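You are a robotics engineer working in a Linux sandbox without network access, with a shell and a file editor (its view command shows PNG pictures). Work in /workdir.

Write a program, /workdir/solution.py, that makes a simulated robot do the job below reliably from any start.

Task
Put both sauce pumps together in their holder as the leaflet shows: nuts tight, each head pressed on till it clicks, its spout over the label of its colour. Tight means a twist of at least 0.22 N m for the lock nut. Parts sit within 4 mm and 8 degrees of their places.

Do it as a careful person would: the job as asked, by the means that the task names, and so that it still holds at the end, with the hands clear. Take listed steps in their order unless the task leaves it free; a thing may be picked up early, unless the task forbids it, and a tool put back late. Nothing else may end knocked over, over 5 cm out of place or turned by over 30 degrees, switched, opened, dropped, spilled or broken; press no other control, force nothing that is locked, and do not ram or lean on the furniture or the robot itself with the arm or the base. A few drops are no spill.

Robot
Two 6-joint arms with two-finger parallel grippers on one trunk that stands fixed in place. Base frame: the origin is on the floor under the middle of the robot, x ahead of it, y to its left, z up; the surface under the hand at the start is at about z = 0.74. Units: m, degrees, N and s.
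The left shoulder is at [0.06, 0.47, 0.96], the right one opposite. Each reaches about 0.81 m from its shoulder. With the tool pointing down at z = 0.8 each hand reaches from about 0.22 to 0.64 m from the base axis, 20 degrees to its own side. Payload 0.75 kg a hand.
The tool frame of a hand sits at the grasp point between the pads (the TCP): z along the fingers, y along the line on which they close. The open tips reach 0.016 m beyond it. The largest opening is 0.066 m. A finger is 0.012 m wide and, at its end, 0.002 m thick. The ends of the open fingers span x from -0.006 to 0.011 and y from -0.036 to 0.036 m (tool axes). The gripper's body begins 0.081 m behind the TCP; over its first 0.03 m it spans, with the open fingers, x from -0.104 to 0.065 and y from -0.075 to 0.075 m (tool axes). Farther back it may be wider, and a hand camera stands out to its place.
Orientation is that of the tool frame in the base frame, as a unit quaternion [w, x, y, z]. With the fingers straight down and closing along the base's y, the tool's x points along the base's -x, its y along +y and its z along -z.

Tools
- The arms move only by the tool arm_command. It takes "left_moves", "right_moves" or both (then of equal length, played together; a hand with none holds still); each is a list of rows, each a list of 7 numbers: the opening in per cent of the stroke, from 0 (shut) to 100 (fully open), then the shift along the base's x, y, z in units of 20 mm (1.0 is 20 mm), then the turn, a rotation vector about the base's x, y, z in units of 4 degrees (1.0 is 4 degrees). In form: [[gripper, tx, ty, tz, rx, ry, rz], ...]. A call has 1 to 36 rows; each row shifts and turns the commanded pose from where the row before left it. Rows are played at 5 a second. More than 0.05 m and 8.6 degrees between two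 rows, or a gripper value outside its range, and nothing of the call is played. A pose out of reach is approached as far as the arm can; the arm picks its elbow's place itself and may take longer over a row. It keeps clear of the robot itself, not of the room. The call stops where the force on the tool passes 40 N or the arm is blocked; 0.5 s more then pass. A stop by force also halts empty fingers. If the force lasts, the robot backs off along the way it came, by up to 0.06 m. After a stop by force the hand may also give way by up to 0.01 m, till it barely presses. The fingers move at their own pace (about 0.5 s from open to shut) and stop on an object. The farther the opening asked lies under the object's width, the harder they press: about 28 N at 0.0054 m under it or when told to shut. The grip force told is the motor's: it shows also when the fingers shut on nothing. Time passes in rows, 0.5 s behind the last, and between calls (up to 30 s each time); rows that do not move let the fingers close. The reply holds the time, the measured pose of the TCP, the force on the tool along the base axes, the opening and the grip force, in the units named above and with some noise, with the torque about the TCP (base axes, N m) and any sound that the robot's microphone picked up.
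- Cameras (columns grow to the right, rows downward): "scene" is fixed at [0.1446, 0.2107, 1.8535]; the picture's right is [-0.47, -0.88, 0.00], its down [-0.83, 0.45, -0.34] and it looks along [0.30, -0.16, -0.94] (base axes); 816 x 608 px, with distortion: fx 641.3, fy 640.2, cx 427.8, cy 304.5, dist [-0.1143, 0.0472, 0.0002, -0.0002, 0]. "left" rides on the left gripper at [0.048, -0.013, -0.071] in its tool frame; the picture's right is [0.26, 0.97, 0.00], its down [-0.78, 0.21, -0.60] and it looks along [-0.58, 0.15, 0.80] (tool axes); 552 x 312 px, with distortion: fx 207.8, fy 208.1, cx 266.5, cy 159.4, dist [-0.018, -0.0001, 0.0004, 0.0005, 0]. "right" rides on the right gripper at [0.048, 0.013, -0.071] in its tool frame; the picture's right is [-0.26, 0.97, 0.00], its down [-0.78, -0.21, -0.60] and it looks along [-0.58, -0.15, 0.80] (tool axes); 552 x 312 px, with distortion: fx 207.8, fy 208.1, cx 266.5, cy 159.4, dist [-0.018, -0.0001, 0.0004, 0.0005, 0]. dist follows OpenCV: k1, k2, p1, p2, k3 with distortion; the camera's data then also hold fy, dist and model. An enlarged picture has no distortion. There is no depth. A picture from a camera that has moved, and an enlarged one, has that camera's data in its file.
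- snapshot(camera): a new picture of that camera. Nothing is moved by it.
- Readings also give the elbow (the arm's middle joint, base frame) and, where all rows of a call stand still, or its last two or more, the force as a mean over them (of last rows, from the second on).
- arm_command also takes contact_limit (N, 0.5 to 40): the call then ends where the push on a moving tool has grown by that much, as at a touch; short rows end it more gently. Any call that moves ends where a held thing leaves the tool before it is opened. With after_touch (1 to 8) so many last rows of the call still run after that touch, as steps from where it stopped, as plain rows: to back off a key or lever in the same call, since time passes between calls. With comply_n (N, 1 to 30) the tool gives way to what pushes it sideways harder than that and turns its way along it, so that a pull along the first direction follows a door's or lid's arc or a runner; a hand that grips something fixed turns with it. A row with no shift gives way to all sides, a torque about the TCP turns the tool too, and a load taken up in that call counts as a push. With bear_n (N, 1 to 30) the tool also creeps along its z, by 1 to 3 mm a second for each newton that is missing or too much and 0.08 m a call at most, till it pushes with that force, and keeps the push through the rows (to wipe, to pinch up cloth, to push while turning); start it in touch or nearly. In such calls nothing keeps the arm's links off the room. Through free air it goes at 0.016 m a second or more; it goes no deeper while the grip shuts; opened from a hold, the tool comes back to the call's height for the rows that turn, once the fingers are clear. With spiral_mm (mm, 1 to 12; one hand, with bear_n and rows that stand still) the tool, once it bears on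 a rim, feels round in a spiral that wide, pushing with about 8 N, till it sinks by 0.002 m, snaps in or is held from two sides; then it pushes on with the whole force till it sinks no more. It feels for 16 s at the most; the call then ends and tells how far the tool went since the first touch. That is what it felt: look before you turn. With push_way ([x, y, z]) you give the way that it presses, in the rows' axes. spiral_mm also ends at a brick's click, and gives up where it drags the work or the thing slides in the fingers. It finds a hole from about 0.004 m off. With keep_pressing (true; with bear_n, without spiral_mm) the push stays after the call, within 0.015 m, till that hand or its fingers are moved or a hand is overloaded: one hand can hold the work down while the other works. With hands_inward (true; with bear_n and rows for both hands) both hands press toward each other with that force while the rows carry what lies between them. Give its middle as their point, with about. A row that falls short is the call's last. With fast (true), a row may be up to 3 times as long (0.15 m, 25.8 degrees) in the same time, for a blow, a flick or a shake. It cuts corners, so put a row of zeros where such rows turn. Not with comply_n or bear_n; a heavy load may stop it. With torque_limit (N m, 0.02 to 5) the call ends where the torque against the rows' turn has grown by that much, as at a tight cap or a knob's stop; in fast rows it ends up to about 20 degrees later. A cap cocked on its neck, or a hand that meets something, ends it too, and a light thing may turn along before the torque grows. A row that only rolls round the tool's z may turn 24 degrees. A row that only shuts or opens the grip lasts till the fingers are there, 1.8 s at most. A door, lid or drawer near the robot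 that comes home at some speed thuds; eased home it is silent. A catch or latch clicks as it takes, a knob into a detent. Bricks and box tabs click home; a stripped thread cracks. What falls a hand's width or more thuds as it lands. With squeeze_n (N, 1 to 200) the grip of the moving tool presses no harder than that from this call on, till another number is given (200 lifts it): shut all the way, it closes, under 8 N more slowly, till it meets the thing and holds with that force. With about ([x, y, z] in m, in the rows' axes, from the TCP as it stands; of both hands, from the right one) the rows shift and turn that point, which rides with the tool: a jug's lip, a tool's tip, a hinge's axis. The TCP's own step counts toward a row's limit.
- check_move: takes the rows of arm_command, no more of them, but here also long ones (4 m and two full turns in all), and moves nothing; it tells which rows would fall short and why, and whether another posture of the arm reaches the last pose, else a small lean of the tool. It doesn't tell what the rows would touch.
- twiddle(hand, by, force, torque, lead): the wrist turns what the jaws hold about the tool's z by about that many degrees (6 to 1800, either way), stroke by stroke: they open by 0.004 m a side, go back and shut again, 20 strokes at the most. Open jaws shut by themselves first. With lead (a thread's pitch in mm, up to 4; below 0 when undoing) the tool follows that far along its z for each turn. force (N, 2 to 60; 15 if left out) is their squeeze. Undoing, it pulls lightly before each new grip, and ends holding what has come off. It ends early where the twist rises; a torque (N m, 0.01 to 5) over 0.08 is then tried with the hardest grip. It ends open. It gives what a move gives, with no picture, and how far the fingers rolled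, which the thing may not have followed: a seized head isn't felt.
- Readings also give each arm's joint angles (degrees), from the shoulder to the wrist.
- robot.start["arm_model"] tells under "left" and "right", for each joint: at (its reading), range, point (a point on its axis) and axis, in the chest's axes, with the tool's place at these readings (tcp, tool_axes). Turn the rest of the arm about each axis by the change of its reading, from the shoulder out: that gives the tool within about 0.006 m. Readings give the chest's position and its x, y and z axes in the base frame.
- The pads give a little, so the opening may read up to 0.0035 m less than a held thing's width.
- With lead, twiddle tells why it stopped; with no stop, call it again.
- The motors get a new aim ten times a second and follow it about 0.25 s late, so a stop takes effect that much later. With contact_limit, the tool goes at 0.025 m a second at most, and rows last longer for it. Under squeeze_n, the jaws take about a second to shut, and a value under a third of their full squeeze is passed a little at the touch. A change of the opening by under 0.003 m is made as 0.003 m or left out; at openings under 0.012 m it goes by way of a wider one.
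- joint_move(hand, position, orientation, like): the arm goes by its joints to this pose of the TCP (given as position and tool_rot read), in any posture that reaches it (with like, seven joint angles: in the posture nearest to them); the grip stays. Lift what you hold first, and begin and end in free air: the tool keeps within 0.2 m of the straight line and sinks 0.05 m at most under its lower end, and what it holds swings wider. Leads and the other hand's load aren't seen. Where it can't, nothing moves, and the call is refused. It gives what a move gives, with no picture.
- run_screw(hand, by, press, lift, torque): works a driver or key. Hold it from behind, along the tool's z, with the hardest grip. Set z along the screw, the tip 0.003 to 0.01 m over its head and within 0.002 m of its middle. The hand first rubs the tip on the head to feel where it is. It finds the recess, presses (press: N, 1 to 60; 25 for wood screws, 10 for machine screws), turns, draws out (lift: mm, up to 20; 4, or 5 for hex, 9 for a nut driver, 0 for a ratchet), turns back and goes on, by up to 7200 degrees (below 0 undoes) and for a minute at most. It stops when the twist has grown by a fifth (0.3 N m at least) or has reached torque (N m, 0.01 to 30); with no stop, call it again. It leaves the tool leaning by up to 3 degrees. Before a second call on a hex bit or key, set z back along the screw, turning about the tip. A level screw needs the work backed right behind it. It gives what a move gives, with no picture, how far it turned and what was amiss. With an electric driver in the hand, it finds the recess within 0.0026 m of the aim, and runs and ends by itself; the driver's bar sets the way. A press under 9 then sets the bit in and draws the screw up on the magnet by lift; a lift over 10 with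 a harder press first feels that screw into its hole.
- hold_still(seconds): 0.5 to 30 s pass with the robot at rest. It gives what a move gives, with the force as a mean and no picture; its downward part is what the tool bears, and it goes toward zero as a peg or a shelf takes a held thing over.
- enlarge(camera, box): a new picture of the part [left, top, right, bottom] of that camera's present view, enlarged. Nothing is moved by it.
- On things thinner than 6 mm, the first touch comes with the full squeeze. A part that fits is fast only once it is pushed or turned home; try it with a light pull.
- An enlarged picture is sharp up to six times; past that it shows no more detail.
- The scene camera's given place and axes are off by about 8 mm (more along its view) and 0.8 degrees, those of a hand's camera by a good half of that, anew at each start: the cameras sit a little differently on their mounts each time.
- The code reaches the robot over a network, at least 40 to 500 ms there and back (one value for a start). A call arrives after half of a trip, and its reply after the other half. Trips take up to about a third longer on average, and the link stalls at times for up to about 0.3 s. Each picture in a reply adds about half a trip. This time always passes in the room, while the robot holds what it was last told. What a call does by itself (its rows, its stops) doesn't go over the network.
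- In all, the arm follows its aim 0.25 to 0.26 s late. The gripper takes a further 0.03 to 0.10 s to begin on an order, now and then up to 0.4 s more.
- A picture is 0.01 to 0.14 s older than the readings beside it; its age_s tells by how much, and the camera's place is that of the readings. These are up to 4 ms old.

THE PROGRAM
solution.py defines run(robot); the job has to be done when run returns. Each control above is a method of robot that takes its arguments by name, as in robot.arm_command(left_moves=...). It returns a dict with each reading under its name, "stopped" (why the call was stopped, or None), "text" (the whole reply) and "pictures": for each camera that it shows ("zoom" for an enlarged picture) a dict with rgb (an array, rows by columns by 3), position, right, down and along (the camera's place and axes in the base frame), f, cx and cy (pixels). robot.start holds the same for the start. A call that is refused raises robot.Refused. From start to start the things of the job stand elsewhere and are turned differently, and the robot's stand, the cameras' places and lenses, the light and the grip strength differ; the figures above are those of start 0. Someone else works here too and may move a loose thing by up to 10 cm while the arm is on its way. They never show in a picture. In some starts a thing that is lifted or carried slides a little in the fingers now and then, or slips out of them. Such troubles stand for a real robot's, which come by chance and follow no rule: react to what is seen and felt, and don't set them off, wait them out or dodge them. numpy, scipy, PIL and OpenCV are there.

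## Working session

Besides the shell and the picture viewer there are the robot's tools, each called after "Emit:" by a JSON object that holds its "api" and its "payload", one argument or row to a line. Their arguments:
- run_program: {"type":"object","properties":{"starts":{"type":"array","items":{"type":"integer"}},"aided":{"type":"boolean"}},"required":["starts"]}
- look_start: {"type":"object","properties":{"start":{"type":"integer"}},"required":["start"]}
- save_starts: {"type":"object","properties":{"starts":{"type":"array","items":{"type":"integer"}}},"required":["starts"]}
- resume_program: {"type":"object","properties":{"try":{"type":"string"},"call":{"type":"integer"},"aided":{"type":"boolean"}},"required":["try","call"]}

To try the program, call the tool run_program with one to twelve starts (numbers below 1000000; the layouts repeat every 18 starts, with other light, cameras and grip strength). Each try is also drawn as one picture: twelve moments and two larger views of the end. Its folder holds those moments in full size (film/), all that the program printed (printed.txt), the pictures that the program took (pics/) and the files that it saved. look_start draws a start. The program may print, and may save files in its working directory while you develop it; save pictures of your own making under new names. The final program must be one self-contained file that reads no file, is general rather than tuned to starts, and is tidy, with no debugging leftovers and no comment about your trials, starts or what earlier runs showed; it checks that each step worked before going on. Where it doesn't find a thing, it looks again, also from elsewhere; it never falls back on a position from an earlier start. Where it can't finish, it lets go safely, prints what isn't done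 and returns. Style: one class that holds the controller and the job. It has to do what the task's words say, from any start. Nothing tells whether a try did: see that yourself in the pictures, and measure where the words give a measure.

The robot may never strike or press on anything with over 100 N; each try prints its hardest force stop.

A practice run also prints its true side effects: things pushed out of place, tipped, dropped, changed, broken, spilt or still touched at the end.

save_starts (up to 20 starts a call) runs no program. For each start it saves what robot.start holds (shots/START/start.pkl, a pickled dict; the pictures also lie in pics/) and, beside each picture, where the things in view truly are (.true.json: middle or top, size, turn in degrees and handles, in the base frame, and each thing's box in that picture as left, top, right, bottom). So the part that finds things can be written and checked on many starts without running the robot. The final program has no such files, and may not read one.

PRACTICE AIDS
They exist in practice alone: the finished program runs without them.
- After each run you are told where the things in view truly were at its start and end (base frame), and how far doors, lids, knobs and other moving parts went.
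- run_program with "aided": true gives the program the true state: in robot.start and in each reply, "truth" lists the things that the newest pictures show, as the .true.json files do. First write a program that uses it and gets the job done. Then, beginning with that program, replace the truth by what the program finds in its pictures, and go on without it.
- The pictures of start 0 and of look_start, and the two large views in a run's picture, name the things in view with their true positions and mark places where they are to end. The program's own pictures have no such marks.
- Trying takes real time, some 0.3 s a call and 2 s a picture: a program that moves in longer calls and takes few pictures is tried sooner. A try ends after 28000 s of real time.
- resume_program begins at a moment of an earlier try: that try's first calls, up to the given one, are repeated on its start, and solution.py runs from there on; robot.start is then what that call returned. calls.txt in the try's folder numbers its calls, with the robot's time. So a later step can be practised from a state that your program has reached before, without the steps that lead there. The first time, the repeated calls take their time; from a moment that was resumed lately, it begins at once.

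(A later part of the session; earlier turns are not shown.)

```bash
cd /workdir && sed -n 291,780p src/e2_job.py
```

```text
        for _, arm, part, hold, grip in sorted(self.spare_holds(parts, attempt), key=lambda option: option[0])[:8]:
            if self.plan_meeting(arm, kind, hold, grip, pump, 0):
                log('  spare hold', arm.name, _, grip.point, round(180 - lean(part.T @ hold) / DEG))
                return self.pick(arm, part, hold, grip, pump)
        raise RuntimeError(f'the {kind} is out of reach')

    # ------------------------------------------------------------ righting a part that has fallen over

    def spare_holds(self, parts, attempt):
        """Ways to take one of the parts from above by a spare grip: cost, arm, part, hold and grip."""
        chance, bodies = np.random.default_rng(attempt), self.bodies()
        turns = list(product(np.arange(0, 360, 20) * DEG, np.array([-15, 0, 15, 30, 40]) * DEG, np.array([-20, 0, 20]) * DEG))
        for part in parts:
            for rank, grip in enumerate(SPARE_GRIPS.get(part.kind, ())):
                point, axis = apply(part.T, grip.point), part.T[:3, :3] @ grip.axis
                for yaw, tilt, roll in turns:
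                    G = aimed(point, bearing(axis) + yaw, tilt, grip.depth) @ pose(-PAD)
                    G = about(point, np.r_[0, 0, 0, roll * heading(bearing(axis) + yaw)]) @ G
                    hand = apply(G, hand_points(grip.gape))
                    near = min(clearance(hand + UP * up, bodies) for up in (0, .03)) if abs(G[:3, 1] @ axis) < .1 else 0
                    if near > .002 and (hand[:, 2] - .1 * norm(hand - point)).min() > TABLE - .001:
                        for arm in self.arms:
                            cost = max(self.strain(arm, G), self.strain(arm, raised(G, .04))) + (max(.007 - near, 0) / .003) ** 2
                            if cost < 20:
                                cost += 3 * abs(roll) + .3 * rank + min(attempt, 3) * .5 * chance.random()
                                yield cost, arm, part, inv(part.T) @ G, grip

    def ready_pose(self, arm):
        """A pose high over everything, from which the hand can turn any way."""
        return aimed((.33, .27 * arm.side, 1.12), -35 * DEG * arm.side, 20 * DEG)

    def posture(self, arm, G):
        """The joint angles for the tool pose G, after a cost that grows toward their limits."""
        q = self.joints_for(arm, G, self.joints_for(arm, self.ready_pose(arm), arm.rest))
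        q[5] = wrap(q[5])
        cost = (q[3] / (100 * DEG)) ** 4 + (q[5] / np.pi) ** 2 + (q[5] / (145 * DEG)) ** 12
        cost += (max(30 * DEG - q[4], q[4] - 105 * DEG, 0) / (8 * DEG)) ** 2
        return cost + 100 * (stretch(arm, G) > REACH - .02 or norm(gap(self.tool(arm, q), G)) > .001), q

    def plan_meeting(self, giver, kind, held, grip, pump, attempt):
        """The pose in which to hold the part out and the other hand's hold on it, if there are any.

        Both hands lean toward each other by the same angle."""
        taker, way, holds, known = self.other(giver), WAYS[kind], [], {}
        options, chance = [(20, None)], np.random.default_rng(attempt)
        for cost, hold in self.holds(kind):
            near = min(hand_clearance(held, grip.gape, backed(hold, back), way.gape) for back in (0, .015, .03))
            if near > .002:
                cost += (max(.012 - near, 0) / .004) ** 2 + self.placing(taker, kind, pump, hold, known)[0]
                holds.append((cost + min(attempt, 2) * .4 * chance.random(), hold))
        for cost, hold in sorted(holds, key=lambda option: option[0])[:40:2]:
            down, aside = unit(held[:3, 2] + hold[:3, 2]), unit(hold[:3, 2] - held[:3, 2]) * giver.side
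            pair = pose((held + hold)[:3, 3] / 2, np.array([np.cross(aside, down), aside, down]).T)
            for place, yaw, tilt in product(MEETING_PLACES, np.array([-25, 0, 25]) * DEG, np.array([-20, 10, 40]) * DEG):
                T = aimed(place, yaw, tilt) @ inv(pair)
                total = cost + self.posture(giver, T @ held)[0]
                if total < min(option[0] for option in options):
                    options.append((total + self.posture(taker, T @ hold)[0], (T, hold)))
        log('  meeting', len(holds), 'cost %.1f' % min(o[0] for o in options))
        return best(options)

    def reorient(self, arm, G):
        """Go to G by the joints, high in the air."""
        step = self.posture(arm, G)[1] - arm.q
        self.follow(arm, [arm.q + step * s for s in eased(4 + int(abs(step).max() / (5 * DEG)))])
        if self.stop:
            raise RuntimeError(f'the {arm.name} arm was stopped on its way')

    def take_over(self, taker, part, hold):
        """Come at the part in the other hand along the fingers, and shut them on it."""
        def goal(back):
            return backed(self.where(part) @ hold, back)
        self.reorient(taker, goal(.1))
        for back, slack in ((.045, FALLEN), (.02, SLIDE)):
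            self.glide(taker, goal(back), pace=.02)
            self.loosen(part, np.array(slack) / 2)
            if self.stop or not self.look(taker, [part], slack=slack)[0]:
                raise RuntimeError(f'the {part.kind} could not be seen in the other hand')
        self.glide(taker, goal(0), pace=.012)
        self.shut_on(taker, part, WAYS[part.kind], goal)

    def hand_over(self, giver, pump, attempt):
        """Pass the part to the other hand, which takes it by the usual grip."""
        taker, part = self.other(giver), giver.load
        plan = self.plan_meeting(giver, part.kind, inv(part.T), giver.grip, pump, attempt)
        if not plan:
            raise RuntimeError(f'the {part.kind} could not be handed over')
        (T, hold), taker.opening = plan, WAYS[part.kind].gape
        for arm in (taker, giver):
            self.travel(arm, self.ready_pose(arm))
        empty, gape = taker, taker.opening
        try:
            self.reorient(giver, T @ inv(part.T))
            self.look(giver, [part])
            self.take_over(taker, part, hold)
            empty, gape, giver.load, taker.taken_at = giver, giver.grip.gape, None, None
        finally:
            self.set_grip(empty, gape)
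            if norm(gap(self.tool(empty), self.ready_pose(empty))[:3]) > .02:
                self.glide(empty, backed(self.tool(empty), .02), backed(self.tool(empty), .1), pace=.02)
            for arm in (empty, self.other(empty)):
                self.reorient(arm, self.ready_pose(arm))
        self.look(taker, [part])

    def spare_place(self, arm):
        """A tool pose that stands the held part on a free place at the arm's own side."""
        options = []
        for x, y, yaw in product((.35, .42, .49), (.22, .3, .38), np.arange(0, 360, 30) * DEG):
            G = pose((x, y * arm.side, TRAY), yaw=yaw) @ inv(arm.load.T)
            options.append((self.strain(arm, G) - 300 * self.room(arm, G), G))
        return best(options)

    # ------------------------------------------------------------ setting it in

    def member(self, name, pump):
        return self.holder if name == 'holder' else pump.parts[name]

    def seat(self, kind, pump, height=0.):
        """The upright pose of a part at that height over the place where it meets its guide."""
        way = WAYS[kind]
        T = self.where(self.member(way.guide, pump)) @ pose((pump.x * (kind == 'jar'), 0, 0))
        top = .1 if way.guide == 'plunger' else way.mouth
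        return pose(apply(T, UP * (top + min(height, 0))) + UP * (way.mouth - top + max(height, 0)), yaw=bearing(T[:, 0]))

    def look_at_joint(self, arm, part, pump, slack=None):
        """Fit the part together with what it goes on. Tells whether its guide was seen, and whether it was."""
        guide, kind = self.member(WAYS[part.kind].guide, pump), part.kind
        below = [pump.parts.get('nut', pump.parts['barrel'])] if guide.kind == 'plunger' else [self.holder] * (kind == 'cover')
        below = [thing for thing in below if thing is not part]
        rim = spots('', .06 if kind in ('jar', 'cover') else .024, -.07 if guide.kind == 'plunger' and below else -.025)[0][1]
        points = np.r_[self.points_of(part), apply(self.seat(kind, pump), rim)]
        points = points[points[:, 2] >= points[-1, 2] - .001 - .07 * (kind in ('nut', 'collar'))]
        if part.on is arm:
            return self.look(arm, [part, *below, guide], points)[::-1][::len(below) + 1]
        return self.look(arm, [*below, guide, part], points, slack)[-2:]

    def bring(self, arm, part, pump, attempt):
        """Carry the held part over its seat. Gives the tool pose as a function of its height over it."""
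        yaw = self.placing(arm, part.kind, pump, inv(part.T), {})[1]

        def goal(height):
            return self.seat(part.kind, pump, height) @ pose(yaw=yaw) @ inv(part.T)
        aside = (0, 0, 30 * DEG, -30 * DEG)[attempt % 4]
        self.watch(self.other(arm), self.seat(part.kind, pump, .01)[:3, 3], facing(goal(0)) + aside)
        self.travel(arm, self.within_reach(arm, goal(.018)))
        return goal

    def line_up(self, arm, part, pump, goal):
        way = WAYS[part.kind]
        self.jostle(pump)
        for _ in range(3):
            self.loosen(part, (.0005, .0007, .5 * DEG, .5 * DEG))
            known = goal(0)
            guide_seen, part_seen = np.any([self.look_at_joint(eye, part, pump) for eye in (arm, self.other(arm))], 0)
            if not guide_seen:
                self.rise(arm, .03)
                self.check_holder(self.other(arm))
            if not (guide_seen and part_seen):
                raise RuntimeError(f'the {part.kind} or the {way.guide} under it could not be seen')
            change = gap(goal(0) @ part.T, known @ part.T)
            self.settle_at(arm, lambda: goal(.005), way.fit, .0025, part.T)
            log('  off', gap(self.tool(arm) @ part.T, goal(.005) @ part.T) * S, 'change', change * S)
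            if norm(change[:3]) < 2.5 * way.fit:
                break

    def offset(self, part, pump):
        """How far the part is aside of its way into the pump, and how deep it is in."""
        T = self.where(part)
        depth = gap(self.seat(part.kind, pump), T)[2]
        return norm(gap(self.seat(part.kind, pump, -depth), T)[:2]), depth

    def enter(self, arm, part, pump, goal):
        """Lower the part in stages, so that it is never pressed hard on a rim."""
        way, soft = WAYS[part.kind], part.kind == 'spring'
        stages = sorted({min(depth, way.travel) for depth in ((.005, .014, 1) if soft else (.009, .025, 1))} - {0})
        for depth in stages:
            if depth == stages[0]:
                self.rise(arm, self.offset(part, pump)[1] - depth, pace=.015, trust=0)
            else:
                self.glide(arm, goal(-depth), pace=.015, trust=0)
            if depth < .02:
                self.loosen(part, (.0007, .001, 1 * DEG, .5 * DEG))
                self.look_at_joint(self.other(arm), part, pump)
            elif self.offset(part, pump)[1] < depth - .006:
                arm.lag = arm.lag / 2
                self.glide(arm, goal(-depth), pace=.015, trust=0)
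            aside, reached = self.offset(part, pump)
            log('  enter %.0f' % (1000 * depth), gap(self.where(part), self.seat(part.kind, pump)) * S, self.reply[arm.name + '_force'])
            least = max(depth - .012, -.001 if 'head' in part.kind else .001 if soft else .002)
            if reached < least or soft and depth < .02 and aside > .0028:
                raise RuntimeError(f'the {part.kind} caught on the {way.guide}')

    def press_on(self, arm, head, pump, goal):
        """Push the held head straight down on its stem, harder and harder, till it clicks."""
        self.sounds, trim = '', np.zeros(6)

        def upright():
            return self.joints_for(arm, goal(-self.offset(head, pump)[1]), arm.q)
        for force in PRESSES:
            self.bear(arm, upright() + trim, -force * UP, apply(self.where(head), UP * HEAD.height))
            trim = trim + .8 * (upright() - arm.q)
            clicked = 'snap' in self.sounds or 'click' in self.sounds
            log('   press', force, self.reply[arm.name + '_force'], self.reply[arm.name + '_wrist_torque'], gap(self.tool(arm), goal(0)) * S, trim / DEG, arm.width)
            aside, depth = self.offset(head, pump)
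            if clicked or self.stop or aside > .007 or force > 12 and depth < .003:
                break
        self.bear(arm, upright(), np.zeros(3), self.tool(arm)[:3, 3])
        self.loosen(head, (.001, .002, 2 * DEG, 1 * DEG))
        self.jostle(pump)
        seen = self.look_at_joint(self.other(arm), head, pump)[1]
        log('  pressed', clicked, seen, np.array(self.offset(head, pump)) * 1000)
        if not (clicked or seen and self.offset(head, pump)[1] > HEAD.mouth - HEAD.rest - .002):
            raise RuntimeError(f'the {head.kind} did not click')

    def put_in_place(self, part, pump, T):
        """Note that the part, last seen at T, has come to rest in the pump."""
        way = WAYS[part.kind]
        bed = self.member(way.bed, pump)
        yaw = bearing((inv(self.where(bed)) @ T)[:, 0]) if 'head' in part.kind else 0.
        part.home = pose((pump.x * (part.kind == 'jar'), 0, way.rest), yaw=yaw)
        self.suppose(part, self.where(bed) @ part.home, way.play, bed)
        pump.parts[part.kind] = part

    def take_back(self, part, pump, lost):
        """Note that the part is not in its place after all."""
        del pump.parts[part.kind]
        self.suppose(part, self.where(part), (.002, .001, 1 * DEG, 2 * DEG))
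        part.home, part.lost = None, lost

    def let_go(self, arm, part, pump):
        """Open the fingers, draw back and see that the part has come to rest in its place."""
        T, helper = self.where(part), self.other(arm)
        arm.load = None
        self.set_grip(arm, WAYS[part.kind].gape)
        self.suppose(part, T, STILL)
        self.rise(arm, .045)
        if part.kind == 'spring':
            part.shape = spring_model(part.phase)
        if part.kind in ('ball', 'spring') and all(self.look_at_joint(eye, part, pump, STILL)[1] for eye in (helper, arm)):
            raise RuntimeError(f'the {part.kind} did not drop into the barrel')
        self.put_in_place(part, pump, T)
        if part.kind not in ('ball', 'spring') and 'head' not in part.kind:
            self.jostle(pump)
            seen = any([self.look_at_joint(eye, part, pump, STUCK)[1] for eye in (helper, arm)])
            if not seen:
                self.watch(helper, T[:3, 3], facing(self.tool(arm)) + 40 * DEG)
                seen = self.look_at_joint(helper, part, pump, STUCK)[1]
            miss = gap(part.T, part.home)
            log('  seated', seen, miss * S)
            if not seen or norm(miss[:2]) > .005 or abs(miss[2]) > .0035 or norm(miss[3:5]) > 4 * DEG:
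                self.take_back(part, pump, not seen)
                raise RuntimeError(f'the {part.kind} did not come to rest in its place')

    def back_off(self, arm):
        """Open the empty hand and take it up and clear."""
        self.set_grip(arm, max(arm.opening, min(arm.width + .02, .066)))
        if self.tool(arm)[2, 3] < 1.02:
            self.rise(arm, .04)

    def carrier(self):
        """The arm that holds a part, if any does."""
        return next((arm for arm in self.arms if arm.load is not None), None)

    def fit_part(self, kind, pump):
        """Take a part of that kind and set it in, trying again after whatever goes wrong."""
        for attempt in range(8):
            try:
                if attempt and self.carrier():
                    self.lift_clear(self.carrier(), pump)
                elif attempt:
                    for arm in self.arms:
                        self.back_off(arm)
                if not self.carrier():
                    self.take(kind, pump, attempt)
                if self.carrier().grip is not WAYS[kind]:
                    self.hand_over(self.carrier(), pump, attempt)
                arm = self.carrier()
                part = arm.load
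                goal = self.bring(arm, part, pump, attempt)
                self.line_up(arm, part, pump, goal)
                self.enter(arm, part, pump, goal)
                if 'head' in kind:
                    self.press_on(arm, part, pump, goal)
                self.let_go(arm, part, pump)
                return
            except RuntimeError as error:
                print(f'Setting in the {kind}: {error}.')
                log('TROUBLE', error)
        raise RuntimeError(f'the {kind} could not be set in')

    # ------------------------------------------------------------ turning nuts and heads

    def grasp_in_place(self, part, yaw, tilt):
        return pose(self.where(part)[:3, 3]) @ self.grasp(part.kind, yaw, tilt)

    def turning_ranges(self, part, pump):
        """For each arm and tilt, the unbroken ranges of yaws through which the hand can turn the part."""
        way, ranges = WAYS[part.kind], []
        others = self.bodies([self.holder, *pump.parts.values()])
        for arm, tilt in product(self.arms, np.array([25, 30, 35, 40]) * DEG):
            def free(yaw):
                G = self.grasp_in_place(part, yaw, tilt)
                return stretch(arm, G) < REACH - .006 and self.room(arm, G, way.gape, others) > .012
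            for usable, yaws in groupby(self.radial(arm, self.where(part)[:3, 3]) + np.arange(-55, 56, 5) * DEG, free):
                if usable:
                    ranges.append((arm, tilt, list(yaws)))
        if not ranges:
            raise RuntimeError(f'the {part.kind} is out of reach')
        return ranges

    def reach_round(self, arm, part, pump, yaw, tilt):
        """Bring the open fingers down round a part that is in place."""
        def goal(height=0.):
            return self.within_reach(arm, raised(self.grasp_in_place(part, yaw, tilt), height))
        if norm(gap(self.tool(self.other(arm)), goal())[:2]) < .3:
            self.park(self.other(arm))
        arm.opening = WAYS[part.kind].gape
        self.travel(arm, goal(.045))
        self.jostle(pump)
        if not self.look(arm, [pump.parts['cover'], part])[1]:
            raise RuntimeError(f'the {part.kind} could not be seen')
        self.glide(arm, goal(.02), goal(.006))
        self.settle_at(arm, goal, .0012, .0025)

    def swing(self, arm, part, yaw, tilt, sink=0., pace=8 * DEG, **options):
        """Turn the hand round the part to that yaw. Gives how far it has turned."""
        first, path = facing(self.tool(arm)), [arm.q]
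        angle = wrap(yaw - first)
        for s in eased(3 + int(1.5 * abs(angle) / pace)):
            path.append(self.joints_for(arm, raised(self.grasp_in_place(part, first + s * angle, tilt), -sink), path[-1]))
        self.follow(arm, path[1:], **options)
        return wrap(facing(self.tool(arm)) - first)

    def screw(self, arm, nut, yaw, tilt):
        """Turn the gripped nut till the hand is at that yaw, and note how far that has sunk it."""
        turned = -self.swing(arm, nut, yaw, tilt, .001, trust=0)
        nut.home = pose(UP * max(nut.T[2, 3] - PITCH * turned / (2 * np.pi), NUT_SEAT))
        nut.T = raised(nut.T, nut.home[2, 3] - nut.T[2, 3])
        log('   screw %.1f' % (turned / DEG), arm.width, self.reply[arm.name + '_wrist_torque'], self.reply[arm.name + '_force'], truth_of(self, nut))

    def twist_home(self, arm, nut, last, tilt):
        """Turn the gripped nut in short steps toward the yaw last, till it bears the twist. Gives the twists felt."""
        twists = [0.]
        while wrap(facing(self.tool(arm)) - last) > 0 and not self.stop and len(twists) < 20:
            self.screw(arm, nut, facing(self.tool(arm)) - 8 * DEG, tilt)
            twists.append(self.twist[arm.name])
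            if min(twists[-2:]) > TWIST or sum(twist > TWIST / 2 for twist in twists) > 5:
                break
        return np.array(twists)

    def tighten(self, pump):
        """Run the nut down in long, light strokes, then twist it home with the full grip."""
        nut, gape = pump.parts['nut'], WAYS['nut'].gape
        arm, tilt, yaws = best((yaws[0] - yaws[-1] + tilt - .4 * (arm is self.right), (arm, tilt, yaws))
                               for arm, tilt, yaws in self.turning_ranges(nut, pump))
        log('  tighten', arm.name, tilt / DEG, yaws[0] / DEG, yaws[-1] / DEG)
        self.reach_round(arm, nut, pump, yaws[-1], tilt)
        twists = np.zeros(2)
        for stroke in range(5 + int(1400 * DEG / max(yaws[-1] - yaws[0], 20 * DEG))):
            free = (nut.T[2, 3] - NUT_SEAT) / PITCH * 2 * np.pi - 20 * DEG
            final = free < 20 * DEG
            first = (yaws[-1] + 2 * yaws[len(yaws) // 2]) / 3 if final else yaws[-1]
            self.swing(arm, nut, first, tilt, trust=.5)
            if final:
                self.settle_at(arm, lambda: self.grasp_in_place(nut, first, tilt), .001, .002)
                self.set_grip(arm, 0, squeeze_n=200)
                twists = np.r_[twists, self.twist_home(arm, nut, yaws[0], tilt)]
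                self.bear(arm, arm.q, np.zeros(3), nut.T[:3, 3])
            else:
                self.set_grip(arm, .048)
                self.screw(arm, nut, max(yaws[0], first - free), tilt)
            self.set_grip(arm, gape)
            if stroke % 3 == 2 or free < 250 * DEG:
                self.jostle(pump)
                self.look(arm, [pump.parts['cover'], nut], slack=STUCK)
            tight = twists[-2:].min() > TWIST or (twists > .85 * TWIST).sum() > 7
            if tight and nut.T[2, 3] < NUT_SEAT + .002:
                nut.home = pose(UP * NUT_SEAT)
                self.rise(arm, .08)
                print(f'The nut of the {pump.colour} pump is tight; it bore a twist of {np.sort(twists)[-2]:.2f} N m.')
                return
        raise RuntimeError('the nut would not come tight')

    def aim_spout(self, pump, arm):
        """Have the arm look at the head, and turn it till its spout is over the label."""
        head = pump.parts[pump.colour + ' head']
        for _ in range(7):
            self.jostle(pump)
            self.loosen(head, (0, 0, 0, 3 * DEG))
            if not self.look(arm, [pump.parts['nut'], head], slack=(.002, .002, 2 * DEG, 20 * DEG))[1]:
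                raise RuntimeError(f'the {head.kind} could not be seen')
            spout = bearing(self.where(head)[:, 0])
            error = wrap(bearing(self.holder.T[:, 0]) + SPOUT_WAY - spout)
            log('  spout error %.1f' % (error / DEG), truth_of(self, head))
            if abs(error) < 3 * DEG:
                return
            options = []
            for hand, tilt, yaws in self.turning_ranges(head, pump):
                for first, angle in product(yaws, (error, error - np.sign(error) * 2 * np.pi)):
                    last, askew = np.clip(first + angle, yaws[0], yaws[-1]), abs(wrap(first - spout, np.pi))
                    if askew < SPOUT_ASIDE and abs(last - first) > DEG:
                        rest = abs(first + angle - last)
                        cost = min(20 * rest, 1) + rest + .3 * (askew + tilt + (hand is not arm))
                        options.append((cost, (hand, tilt, first, last)))
            if not options:
                break
            arm, tilt, first, last = best(options)
            log('  turn head', arm.name, tilt / DEG, first / DEG, last / DEG)
            self.reach_round(arm, head, pump, first, tilt)
            self.set_grip(arm, 0, squeeze_n=15)
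            turned = self.swing(arm, head, facing(self.tool(arm)) + last - first, tilt, pace=6 * DEG, trust=0, torque_limit=.3)
            self.set_grip(arm, WAYS[head.kind].gape)
            head.T = head.T @ pose(yaw=turned)
            self.rise(arm, .04)
        raise RuntimeError(f'the spout of the {head.kind} could not be turned over its label')

    # ------------------------------------------------------------ the job

    def repeat(self, step, *arguments):
        """Do a step, trying again after a look at the holder if it goes wrong."""
        for tries_left in (2, 1, 0):
            try:
                return step(*arguments)
            except RuntimeError as error:
                log('TROUBLE', error)
                if not tries_left:
                    raise
                print(f'Trying again because {error}.')
                for arm in self.arms:
                    self.back_off(arm)
                self.check_holder(self.arms[tries_left % 2])

    def check_spout(self, pump):
        point = self.where(pump.parts[pump.colour + ' head'])[:3, 3]
        arm = self.nearer_arm(point)
        self.park(self.other(arm))
        self.watch(arm, point, bearing(self.holder.T[:, 0]), (45, 55), .18)
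        self.look(arm, [self.holder])
        self.aim_spout(pump, arm)

    def assemble(self):
        self.find_all()
        self.repeat(self.draw_holder_near)
        mark(self, 'found')
        for step in STEPS:
            shoulder = self.arm_for(step).points[1]
            for pump in sorted(self.pumps, key=lambda pump: -norm(apply(self.holder.T, (pump.x, 0, 0)) - shoulder)):
                self.fit_part(pump.colour + ' head' if step == 'head' else step, pump)
                if step == 'nut':
                    self.repeat(self.tighten, pump)
                if step == 'head':
                    self.repeat(self.check_spout, pump)
                self.done.append((step, pump.colour))
                mark(self, step + '_' + pump.colour)
        self.repeat(self.push_holder_back)
        for pump in self.pumps:
            self.repeat(self.check_spout, pump)
        if norm(self.way_home(self.holder.T)[0]) > .05:
            raise RuntimeError('the holder could not be pushed back to its place')

    def clear_hands(self):
        """Put down what is held, if may be where it was taken, and move both hands away."""
        for arm in self.arms:
            try:
                part = arm.load
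                if part is not None:
                    G = self.spare_place(arm) if arm.taken_at is None else arm.taken_at
                    self.rise(arm, .06)
                    self.travel(arm, raised(G, .04))
                    self.approach(arm, G, .03, trust=0)
                    arm.load = None
                    self.suppose(part, self.where(part), NUDGE)
                self.back_off(arm)
                self.park(arm)
            except (RuntimeError, self.robot.Refused) as error:
                print(f'The {arm.name} hand could not be cleared: {error}.')

    def work(self):
        try:
            self.assemble()
            print('Both pumps are put together.')
        except Exception as error:
            log(traceback.format_exc())
            left = [f'{step} of the {colour} pump' for step in STEPS for colour in ('red', 'yellow')
                    if (step, colour) not in self.done]
            print(f'Stopped because {error}. Not done: {", ".join(left) or "the last checks"}.')
        finally:
            self.clear_hands()
```

```bash
cd /workdir && cat src/dev.py src/hv.py src/x.py src/f_run.py; diff old/src_036/b_shapes.py src/b_shapes.py; cat /tmp/f.sh
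```

```text
import pickle, resource, os, time, sys, traceback
np.set_printoptions(precision=2, suppress=True, linewidth=200)
class Counter:
    def __init__(s, robot):
        s._r = robot; s.n = 0; s.start = robot.start; s.Refused = robot.Refused; s.truth = robot.start.get('truth')
    def __getattr__(s, k):
        f = getattr(s._r, k)
        def g(**kw):
            s.n += 1
            r = f(**kw)
            if r.get('truth') is not None: s.truth = r['truth']
            if k != 'enlarge':
                with open('calls.pkl', 'ab') as out:
                    pickle.dump((s.n, k, kw, {a: b for a, b in r.items() if a not in ('pictures', 'truth', 'arm_model')}, [x.name for x in traceback.extract_stack()[-8:-1]]), out)
            return r
        return g
def slim(view):
    return Record(**{**{k: v for k, v in vars(view).items() if k not in ('image', 'maps')}, 'rgb': view.image.astype(np.uint8)})
def fat(view):
    view.image = view.rgb.astype(np.float32); view.maps = {}; return view
LOG = None
def log(*a):
    global LOG
    if LOG is None: LOG = open('log.txt', 'a')
    print(*a, file=LOG, flush=True)
def dump(job, name, **extra):
    d = {k: v for k, v in vars(job).items() if k not in ('robot', 'view')}
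    d['reply'] = {k: v for k, v in job.reply.items() if k != 'pictures'}
    shapes = [t.shape for t in job.things]
    for t in job.things: t.shape = None
    pickle.dump((d, extra), open(name, 'wb'))
    for t, x in zip(job.things, shapes): t.shape = x
def load(name, robot=None):
    d, extra = pickle.load(open(name, 'rb'))
    job = PumpFitter.__new__(PumpFitter); vars(job).update(d); job.robot = robot
    for t in job.things: t.shape = MODELS.get(t.kind)
    return job, extra
def drawn(job, view, things=None, scale=2, flip=True):
    job.place_view(view)
    im = cv2.resize(view.image.astype(np.uint8), None, fx=scale, fy=scale, interpolation=cv2.INTER_CUBIC)
    for t in ([t for t in job.things if not t.lost] if things is None else things):
        P, D = edges(t.shape, job.where(t), view.T[:3, 3], job.bodies([t]))
        if not len(P): continue
        uv = project(view, P); n = across(view, P, D); ok = shows(view, uv)
        for p, m in zip((uv[ok] + .5) * scale - .5, n[ok]):
            d = np.array([-m[1], m[0]]) * 1.2
            cv2.line(im, tuple(np.round((p - d) * 16).astype(int)), tuple(np.round((p + d) * 16).astype(int)), (255, 0, 255), 1, cv2.LINE_AA, 4)
    return im[::-1, ::-1].copy() if flip else im
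S = np.array([1e3, 1e3, 1e3, 57.3, 57.3, 57.3])
def save(job, view, first=False):
    os.makedirs('o', exist_ok=True); n = job.robot.n - first
    cv2.imwrite('o/%03d.jpg' % n, drawn(job, view, scale=1.5)[:, :, ::-1], [1, 92])
    v = slim(view); v.blind = np.packbits(v.blind)
    dump(job, 'o/%03d.pkl' % n, view=v)
def shot(name):
    job, e = load(name); v = e['view']; v.blind = np.unpackbits(v.blind)[:v.size.prod()].reshape(v.size[::-1])
    return job, job.place_view(fat(v))
def begin(robot, ckpt):
    if ckpt is None:
        return PumpFitter(Counter(robot))
    job, e = load('/workdir/runs/' + ckpt, Counter(robot)); job.robot.n = e['n']
    return job
def mark(job, name):
    dump(job, name + '.pkl', n=job.robot.n); log('== mark', name, 'call', job.robot.n, 't %.0f' % job.reply['t'], time.strftime('%H:%M:%S'), 'cpu %.0f' % time.process_time(), 'rss', resource.getrusage(0).ru_maxrss // 1024)
def truth(job, *names):
    for t in job.robot.truth or []:
        if not names or any(n in t['name'] for n in names): log('   truth', t['name'], t['centre'], t['yaw'], t['tilt'], t['foot_top_z'])
NAMES={'jar':'square sauce jar','cover':'jar cover','barrel':'pump barrel','plunger':'pump plunger','spring':'return spring','ball':'valve ball','collar':'portion collar','nut':'lock nut','red head':'red pump head','yellow head':'yellow pump head','holder':'sauce pump holder'}
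MIDDLE={'jar':(0,0,.055),'cover':(0,0,.0155),'barrel':(0,0,.063),'plunger':(0,0,.05),'spring':(0,0,.03),'ball':(0,0,.008),'collar':(0,0,.007),'nut':(0,0,.0125),'red head':(.0345,0,.014),'yellow head':(.0345,0,.014),'holder':(0,-.027,.0475)}
def truth_of(job, thing, truth=None):
    tr = [x for x in (truth or getattr(job.robot, 'truth', None) or []) if x['name'] == NAMES.get(thing.kind)]
    if not tr: return ''
    T = job.where(thing); P = apply(T, MIDDLE[thing.kind])
    x = min(tr, key=lambda x: norm(np.array(x['centre']) - P))
    return 'T[%.0f %.0f %.0f y%.0f t%d z%.3f]' % (*((np.array(x['centre']) - P) * 1e3), wrap(x['yaw'] - bearing(T[:, 0]) / DEG, thing.shape.period / DEG) if thing.shape.period else x['yaw'], x['tilt'], x['foot_top_z'][0])
def log_look(job, arm, thing, before):
    f = job.last_fit
    log('   look', job.robot.n, arm.name[0], thing.kind, '%.2f n%d s%.1f' % (f.support, f.count, f.surprise) if f else 'none', np.round(gap(job.where(thing), before) * S, 1) if f and f.support >= SEEN else '', truth_of(job, thing))
def log_reply(job, reply):
    job.reply = reply
    heard = [l for l in reply.get('text', '').splitlines() if l.startswith('heard')]
    if reply.get('stopped') or heard: log('STOP' if reply.get('stopped') else 'HEARD', getattr(job.robot, 'n', 0), reply.get('stopped'), heard, reply['left_grip_width'], reply['right_grip_width'])
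    first = reply.get('text', '').split('\n')[0]
    if not reply.get('stopped') and first and not first.startswith('t:'): log('   text', getattr(job.robot, 'n', 0), first[:200])
def drop(job, arm, rng, tumble):
    """dev: let the held part fall near where it was taken, from a rolled hand"""
    part = arm.load; at = job.where(part)[:3, 3]; others = job.bodies([part])
    for _ in range(300):
        p = at[:2] + rng.uniform(-.06, .06, 2); h = rng.uniform(.02, .09) + WAYS[part.kind].height
        G = aimed((p[0], p[1], .75 + h), job.radial(arm, at) + rng.uniform(-.4, .4), 20 * DEG)
        G2 = G @ small(np.r_[0, 0, 0, rng.choice([-1, 1]) * tumble * DEG * rng.uniform(.75, 1), 0, 0])
        path = np.array(job.path_to(arm, G2, job.joints_for(arm, G, arm.q), .02))
        Gs = [between(G, G2, s) for s in np.linspace(0, 1, 6)]
        low = min(apply(F, np.r_[hand_points(.066), apply(part.T, shape_points(part.shape)), [[0, 0, -.22]]])[:, 2].min() for F in Gs)
        under = np.r_[(G2 @ part.T)[:2, 3], .76] + spots('', .02, 0)[0][1]
        if low > .775 and min(job.room(arm, F, .066) for F in Gs) > .015 and job.strain(arm, G) < 3 and max(stretch(arm, F) for F in Gs) < .57 and path[:, 4].min() > 25 * DEG and path[:, 4].max() < 110 * DEG and abs(path[:, [3, 5]]).max() < 150 * DEG and clearance(under, others) > .01: break
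    else: log('no drop place'); return
    job.travel(arm, G); job.glide(arm, G2, pace=.03)
    T = job.where(part); arm.load = None
    job.set_grip(arm, .066); job.robot.hold_still(seconds=1.5)
    part.T, part.on, part.lost = T, None, True
    log('SPILL', part.kind, T[:3, 3] * 1000, 'h %.2f' % h)
    job.glide(arm, raised(G2, .03), raised(G, .04), pace=.03)
    raise RuntimeError('dropped on purpose')
def plan_drops(kinds, seed):
    rng, lift, todo = np.random.default_rng(seed), PumpFitter.lift_clear, list(kinds)
    def lift_clear(job, arm, pump):
        lift(job, arm, pump); kind = arm.load.kind
        if kind in todo and arm.grip is WAYS[kind]:
            todo.remove(kind); drop(job, arm, rng, 75 if kind in ('nut', 'cover', 'collar') or 'head' in kind else 20 if kind == 'jar' else 35)
    PumpFitter.lift_clear = lift_clear
SEED = int(os.getcwd().split('start')[-1]) if 'start' in os.getcwd() else 0
def run(robot):
    job = begin(robot, None)
    try:
        job.find_all(); mark(job, 'found')
        pump = job.pumps[0]
        for step in STEPS[:-1]: job.put_in_place(job.new_thing(step), pump, np.eye(4))
        for t in pump.parts.values(): t.lost = True
        kinds = [['red head', 'nut', 'plunger'], ['yellow head', 'collar', 'spring'], ['red head', 'spring', 'barrel']][SEED % 3]
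        plan_drops(kinds, SEED)
        def bring(job, arm, part, pump, attempt):
            log('HOLDING', arm.name, part.kind, 'usual' if arm.taken_at is not None else 'handed', gap(inv(part.T), job.grasp(part.kind, facing(inv(part.T)), np.pi - lean(inv(part.T)))) * S)
            job.travel(arm, aimed((.36, .16 * arm.side, 1.0), -.5 * arm.side, 30 * DEG))
            job.watch(job.other(arm), job.where(part)[:3, 3], facing(job.tool(arm)))
            job.look(arm, [part]); job.look(job.other(arm), [part]); job.park(job.other(arm))
            raise Over
        PumpFitter.bring = bring
        for kind in kinds:
            job.parts[kind] = job.parts[kind][:1]
            try: job.fit_part(kind, pump)
            except Over: pass
            except (RuntimeError, LookupError) as e: log('FAILED', kind, e)
            for arm in job.arms: arm.taken_at = None
            job.clear_hands()
            mark(job, kind.replace(' ', '_'))
    except Exception:
        log(traceback.format_exc())
def run(robot):
    job = begin(robot, None)
    try:
        job.work()
    except Exception:
        log(traceback.format_exc())
    mark(job, 'end')


def run(robot):
    PumpFitter(robot).work()
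91c91
<     pieces = ring(.0193, .014) + ring(.0193, .0235) + ring(.0155, .0278) + ring(.013, 0, 24)
---
>     pieces = ring(.0193, .014) + ring(.0193, .0235) + ring(.0155, .0278) + ring(.013, 0, 24) + ring(.0055, 0, 12)
95c95
<     return model(pieces + bulk(block(0, .088, -.005, .005, .002, .024)), 2 * np.pi)
---
>     return model(pieces + bulk(block(0, .075, -.005, .005, .012, .024) + block(.07, .088, -.005, .005, .002, .022)), 2 * np.pi)
149c149,150
<     'nut': model(ring(.0257, .025) + ring(.026, 0) + rod(.026, 0, .025, .004) + spots('black', .018, .025)),
---
>     'nut': model(ring(.0257, .025) + ring(.0057, .025, 12) + ring(.026, 0) + ring(.0215, 0) + rod(.026, 0, .025, .004)
>                  + spots('black', .018, .025)),
158a160,174
> def overturned(roll, pitch, middle, height):
>     """The pose of a part that has turned over by so many degrees and has the middle of its axis at that height."""
>     return pose(UP * height, turn([0, pitch * DEG, 0]) @ turn([roll * DEG, 0, 0])) @ pose(UP * -middle)
> 
> 
> @lru_cache
> def rests(kind):
>     """The poses in which a part may come to rest on the worktop."""
>     head = [(180, 3, .019, .0095), (90, 10, .019, .0193), (-90, 10, .019, .0193)]
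>     falls = {'barrel': [(0, 87.7, .063, .0183)], 'spring': [(0, 90, .03, .012)], 'plunger': [(0, 95.2, .05, .0095)],
>              'nut': [(180, 0, .0125, .0125), (0, 90, .0125, .026)], 'collar': [(0, 90, .0067, .011)],
>              'red head': head, 'yellow head': head}
>     return [UPRIGHT, raised(UPRIGHT, .003), *(overturned(*fall) for fall in falls.get(kind, ()))]
> 
> 
170a187,192
> 
> 
> def hand_clearance(G, width, F, other_width):
>     """How near hands at G and F come to each other, less a margin that grows toward their wrists."""
>     P, Q = hand_points(width), hand_points(other_width)
>     return (cdist(apply(G, P), apply(F, Q)) - .12 * (.04 - P[:, 2:] - Q[:, 2])).min()
#!/bin/bash
cd /workdir; python3 mock2.py "$@" | grep -v "^Setting" | uniq | cut -c1-220
```

```bash
cd /workdir && cat mock2.py; cat mock.py; cat lint.py fin.py
```

```text
# fallen parts: spare hold, meeting, hand-over, insertion (kinematics only)
import mock
from mock import *
def prefill(job,upto):
    for step in STEPS[:STEPS.index(upto)]:
        for i,pump in enumerate(job.pumps): job.put_in_place(job.parts[step][i],pump,np.eye(4))
kinds=sys.argv[1].split(','); 
for kind in kinds:
  kind=kind.replace('_',' ')
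  for ri,rest in list(enumerate(rests(kind)))[2:]:
    for seed in range(int(sys.argv[2]),int(sys.argv[3])):
        rng=np.random.default_rng(seed*7+ri); t0=time.process_time()
        rob,job=setup([0,2,5,6,7,8,9,10,13,14,16][(seed+ri)%11]); job.find_all(); prefill(job,kind.split()[-1]); pump=job.pumps[kind=='yellow head']
        part=job.parts[kind][0]
        if len(job.parts[kind])>1: job.put_in_place(job.parts[kind][1],job.pumps[1],np.eye(4))
        for _ in range(200):
            T=pose(part.T[:3,3]*[1,1,0]+[*rng.normal(0,.05,2),TRAY],yaw=rng.uniform(0,6.3))@rest
            if clearance(apply(T,shape_points(part.shape)),job.bodies([part]))>.005: break
        part.T=T; print(kind,ri,seed,T[:3,3],flush=True)
        rob.near=9; rob.hands=9
        core.log=(lambda *a: print(*a)) if V else (lambda *a: print('    ',*a) if any(k in str(a[0]) for k in('TROUBLE','spare','meeting')) else None)
        try: job.fit_part(kind,pump)
        except Exception as e: print('   FAIL',e); traceback.print_exc() if not isinstance(e,RuntimeError) else 0
        report(rob,t0)
# kinematic stand-in for the robot: checks the planning code for slips of the pen, reach and joint ranges
import core, json, glob
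from core import *
core.save=lambda *a: None
core.mark=lambda job,name: V and print('==',name,'%.0f'%job.robot.t,'cpu %.0f'%time.process_time())
V='-v' in sys.argv
core.log=(lambda *a: print(*a)) if V else (lambda *a: print('  ',*a) if any(k in str(a[0]) for k in('TROUBLE','drag','push back','touch','tighten','turn head')) else None)
core.log_look=lambda *a: None
core.log_reply=lambda job,r: setattr(job,"reply",r)
LO=np.array([-175,-104,2,-175,-105,-175])*DEG; HI=np.array([175,70,178,175,126,175])*DEG
class Mock:
    Refused=ZeroDivisionError
    def __init__(s,start): s.start=start; s.t=0; s.n=0; s.turned=0; s.far=0; s.near=9; s.bad=set(); s.hands=9
    def bind(s,job):
        s.job=job; s.q={a.name:a.q.copy() for a in job.arms}; s.cmd={a.name:command(a,a.q) for a in job.arms}; s.w={a.name:.066 for a in job.arms}
    def reply(s,**k):
        r={'t':s.t,'stopped':None,'text':'t: 0'}
        for a in s.job.arms:
            T=chain(a,s.q[a.name])[0]; x,y,z,w=Rotation.from_matrix(T[:3,:3]).as_quat(); j=np.zeros(7); j[JOINTS]=s.q[a.name]/DEG
            r.update({a.name+'_position':T[:3,3],a.name+'_tool_rot':[w,x,y,z],a.name+'_joint angles':j,a.name+'_grip_width':s.w[a.name],a.name+'_force':0,a.name+'_finger_force':0,a.name+'_wrist_torque':[0,0,.5*(s.turned>1085*DEG)]})
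        r.update(k); return r
    def arm_command(s,left_moves=None,right_moves=None,torque_limit=None,**k):
        a=s.job.left if left_moves else s.job.right; rows=np.array(left_moves or right_moves); s.n+=1; s.t+=.2*len(rows)+.8
        assert len(rows)<=36 and norm(rows[:,1:4]).max()<=2.5 and norm(rows[:,4:]).max()<=2.15
        fn=[f.name for f in traceback.extract_stack()]; y0=facing(s.cmd[a.name]); out={}
        for r in rows:
            s.cmd[a.name]=about(s.cmd[a.name][:3,3],np.r_[r[1:4]*.02,r[4:]*4*DEG])@s.cmd[a.name]
            q=solve(a,s.cmd[a.name],s.q[a.name])
            if 'bear' in fn: continue
            far=norm(gap(chain(a,q)[0],s.cmd[a.name])); q=q+DROOP*loads(a,q+DROOP*loads(a,q)/STIFFNESS)/STIFFNESS
            s.q[a.name]=q; T=chain(a,q)[0]; s.far=max(s.far,stretch(a,T))
            if (q<LO).any() or (q>HI).any() or far>1e-3: s.bad.add((fn[-5],fn[-4],a.name,tuple(np.where((q<LO)|(q>HI))[0])))
            if abs(q[4])<s.near: s.near=abs(q[4]); s.nearat=(a.name,fn[-6:-3],np.round(T[:3,3],2))
            s.roll=max(getattr(s,'roll',0),abs(q[3])); s.spin=max(getattr(s,'spin',0),abs(q[5]))
        if 'shove' in fn:
            f=sys._getframe(2); s.q[a.name]=f.f_locals['q']
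        b=s.job.other(a); d=min(norm(apply(s.job.tool(a),[0,0,-u])-apply(s.job.tool(b),[0,0,-v])) for u in(0,.1,.2) for v in(0,.1,.2))
        if d<s.hands: s.hands=d; s.handsat=fn[-6:-3]
        g=rows[-1,0]*.00066; P=s.job.tool(a)[:3,3]
        if 'press_on' in fn: out['text']='heard: snap'
        elif 'drag' in fn: s.w[a.name]=max(g,.014)
        elif a.load is None or g>s.w[a.name]:
            near=[(norm(apply(s.job.where(t),UP*WAYS[t.kind].height)-P),np.mean(WAYS[t.kind].widths)) for t in s.job.things if t.kind in WAYS]+[(9,0)]
            if 'shut_on' in fn:
                f=sys._getframe()
                while f.f_code.co_name!='shut_on': f=f.f_back
                near=[(0,np.mean(f.f_locals['grip'].widths))]
            s.w[a.name]=max(g,min(near)[1] if min(near)[0]<.06 else 0)
            if 'let_go' in fn: out['text']='heard: thud'; s.turned=0
        if 'screw' in fn: s.turned+=wrap(y0-facing(s.cmd[a.name]))
        return s.reply(**out)
def setup(n):
    start=pickle.load(open('shots/%d/start.pkl'%n,'rb')); rob=Mock(start); job=PumpFitter(rob); rob.bind(job); t0=time.process_time()
    TR={}
    for f in glob.glob('shots/%d/pics/*.true.json'%n):
        d=json.load(open(f)); d=d if isinstance(d,list) else d.get('things',d)
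        for t in d: TR.setdefault(t['name'],{})[tuple(t['centre'])]=t
    b=np.array(max(TR['pump barrel'],key=lambda c:c[1]))[:2]-(.535,-.191)
    FIX={'nut':[(.45,-.313),(.45,-.393)],'ball':[(.39,-.191),(.39,-.256)],'collar':[(.315,-.191),(.315,-.256)],'spring':[(.46,-.191),(.46,-.256)],'barrel':[(.535,-.191),(.535,-.256)],'red head':[(.372,-.322)],'yellow head':[(.33,-.45)]}
    def find_all():
        for a in job.arms: job.park(a)
        job.survey(job.arms)
        job.holder=job.new_thing('holder'); h=list(TR[NAMES['holder']].values())[0]
        job.suppose(job.holder,pose([*h['centre'][:2],.74],yaw=h['yaw']*DEG)@pose((0,.027,0)),NUDGE); job.holder.home=job.holder.T; job.parts={}
        for k in SEARCH_ORDER:
            job.parts[k]=[]
            L=[(np.array(c)+b,180 if k=='red head' else n*47) for c in FIX[k]] if k in FIX else [(t['centre'][:2],t['yaw']) for t in TR[NAMES[k]].values()]
            for c,y in L:
                t=job.new_thing(k); job.suppose(t,pose([*c,.745],yaw=y*DEG),NUDGE); job.parts[k].append(t)
        job.pumps=[Record(x=x,colour=c,parts={}) for x,c in((-.06,'red'),(.06,'yellow'))]
        job.find_trays([])
    def tinted(views,sp,T,shifts=np.zeros((1,3))):
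        if sp and sp[0][0]=='blue': return ((shifts[:,1]<-.156+b[1])&(shifts[:,0]>.27+b[0])).astype(float)
        return np.ones(len(shifts))
    core.tinted=tinted; job.find_all=find_all; job.photograph=lambda *a: setattr(rob,'t',rob.t+1.2)
    job.sight=lambda view,thing,*a: 0. if thing.kind in('spring','ball') and thing.on is None and job.over_seat(thing,job.pumps[0])+job.over_seat(thing,job.pumps[1]) else .9
    job.measure=lambda *a: None
    return rob,job
def report(rob,t0):
    print('   t %.0f calls %d cpu %.0f stretch %.3f minpitch %.0f hands %.3f'%(rob.t,rob.n,time.process_time()-t0,rob.far,rob.near/DEG,rob.hands),rob.nearat,'roll %.0f spin %.0f'%(rob.roll/DEG,rob.spin/DEG),rob.bad or '',flush=True)
if __name__=='__main__':
  for n in [int(x) for x in sys.argv[1:] if x[0]!='-']:
    t0=time.process_time(); rob,job=setup(n); print('layout',n); job.work(); report(rob,t0)
import ast,builtins,collections,symtable
src=open('/workdir/solution.py').read(); t=ast.parse(src)
loads=collections.Counter(n.id for n in ast.walk(t) if isinstance(n,ast.Name) and isinstance(n.ctx,ast.Load))
attrs=collections.Counter(n.attr for n in ast.walk(t) if isinstance(n,ast.Attribute) and isinstance(n.ctx,ast.Load))
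top=symtable.symtable(src,'s','exec'); G={s.get_name() for s in top.get_symbols() if s.is_assigned() or s.is_imported() or s.is_namespace()}
print('unused globals',[g for g in G if not loads[g] and g!='run'])
def walk(tab):
    for s in tab.get_symbols():
        if s.is_global() and s.get_name() not in G and not hasattr(builtins,s.get_name()): print('undefined',s.get_name(),tab.get_name())
    for c in tab.get_children(): walk(c)
walk(top)
for f in ast.walk(t):
    if isinstance(f,ast.FunctionDef):
        L={n.id for n in ast.walk(f) if isinstance(n,ast.Name) and isinstance(n.ctx,ast.Load)}
        St={n.id for n in ast.walk(f) if isinstance(n,ast.Name) and isinstance(n.ctx,ast.Store)}|{a.arg for a in f.args.args}
        if St-L-{'_','self'}: print('unused local',f.name,St-L-{'_','self'})
    if isinstance(f,ast.ClassDef):
        print('class',f.name,'unused methods',[m.name for m in f.body if isinstance(m,ast.FunctionDef) and not attrs[m.name] and m.name!='__init__'])
kw={k.arg for n in ast.walk(t) if isinstance(n,ast.Call) and getattr(n.func,'id','')=='Record' for k in n.keywords}|{n.attr for n in ast.walk(t) if isinstance(n,ast.Attribute) and isinstance(n.ctx,ast.Store)}
print('unread attrs',[k for k in kw if k and not attrs[k]])
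print('long',[(i+1,len(l)) for i,l in enumerate(src.split('\n')) if len(l)>130], 'lines',src.count('\n'))
import re
text=''.join(open('/workdir/src/%s.py'%n).read() for n in 'a_geom b_shapes c_vision d_ctl e_job e2_job f_run'.split())
lines=[l for l in text.split('\n') if not re.match(r'\s*(log|save|mark|log_look|log_reply)\(',l) and not l.endswith('# log')]
text=re.sub(r'\n{4,}','\n\n\n','\n'.join(lines)).rstrip('\n')+'\n'
open('/workdir/solution.py','w').write(text)
```

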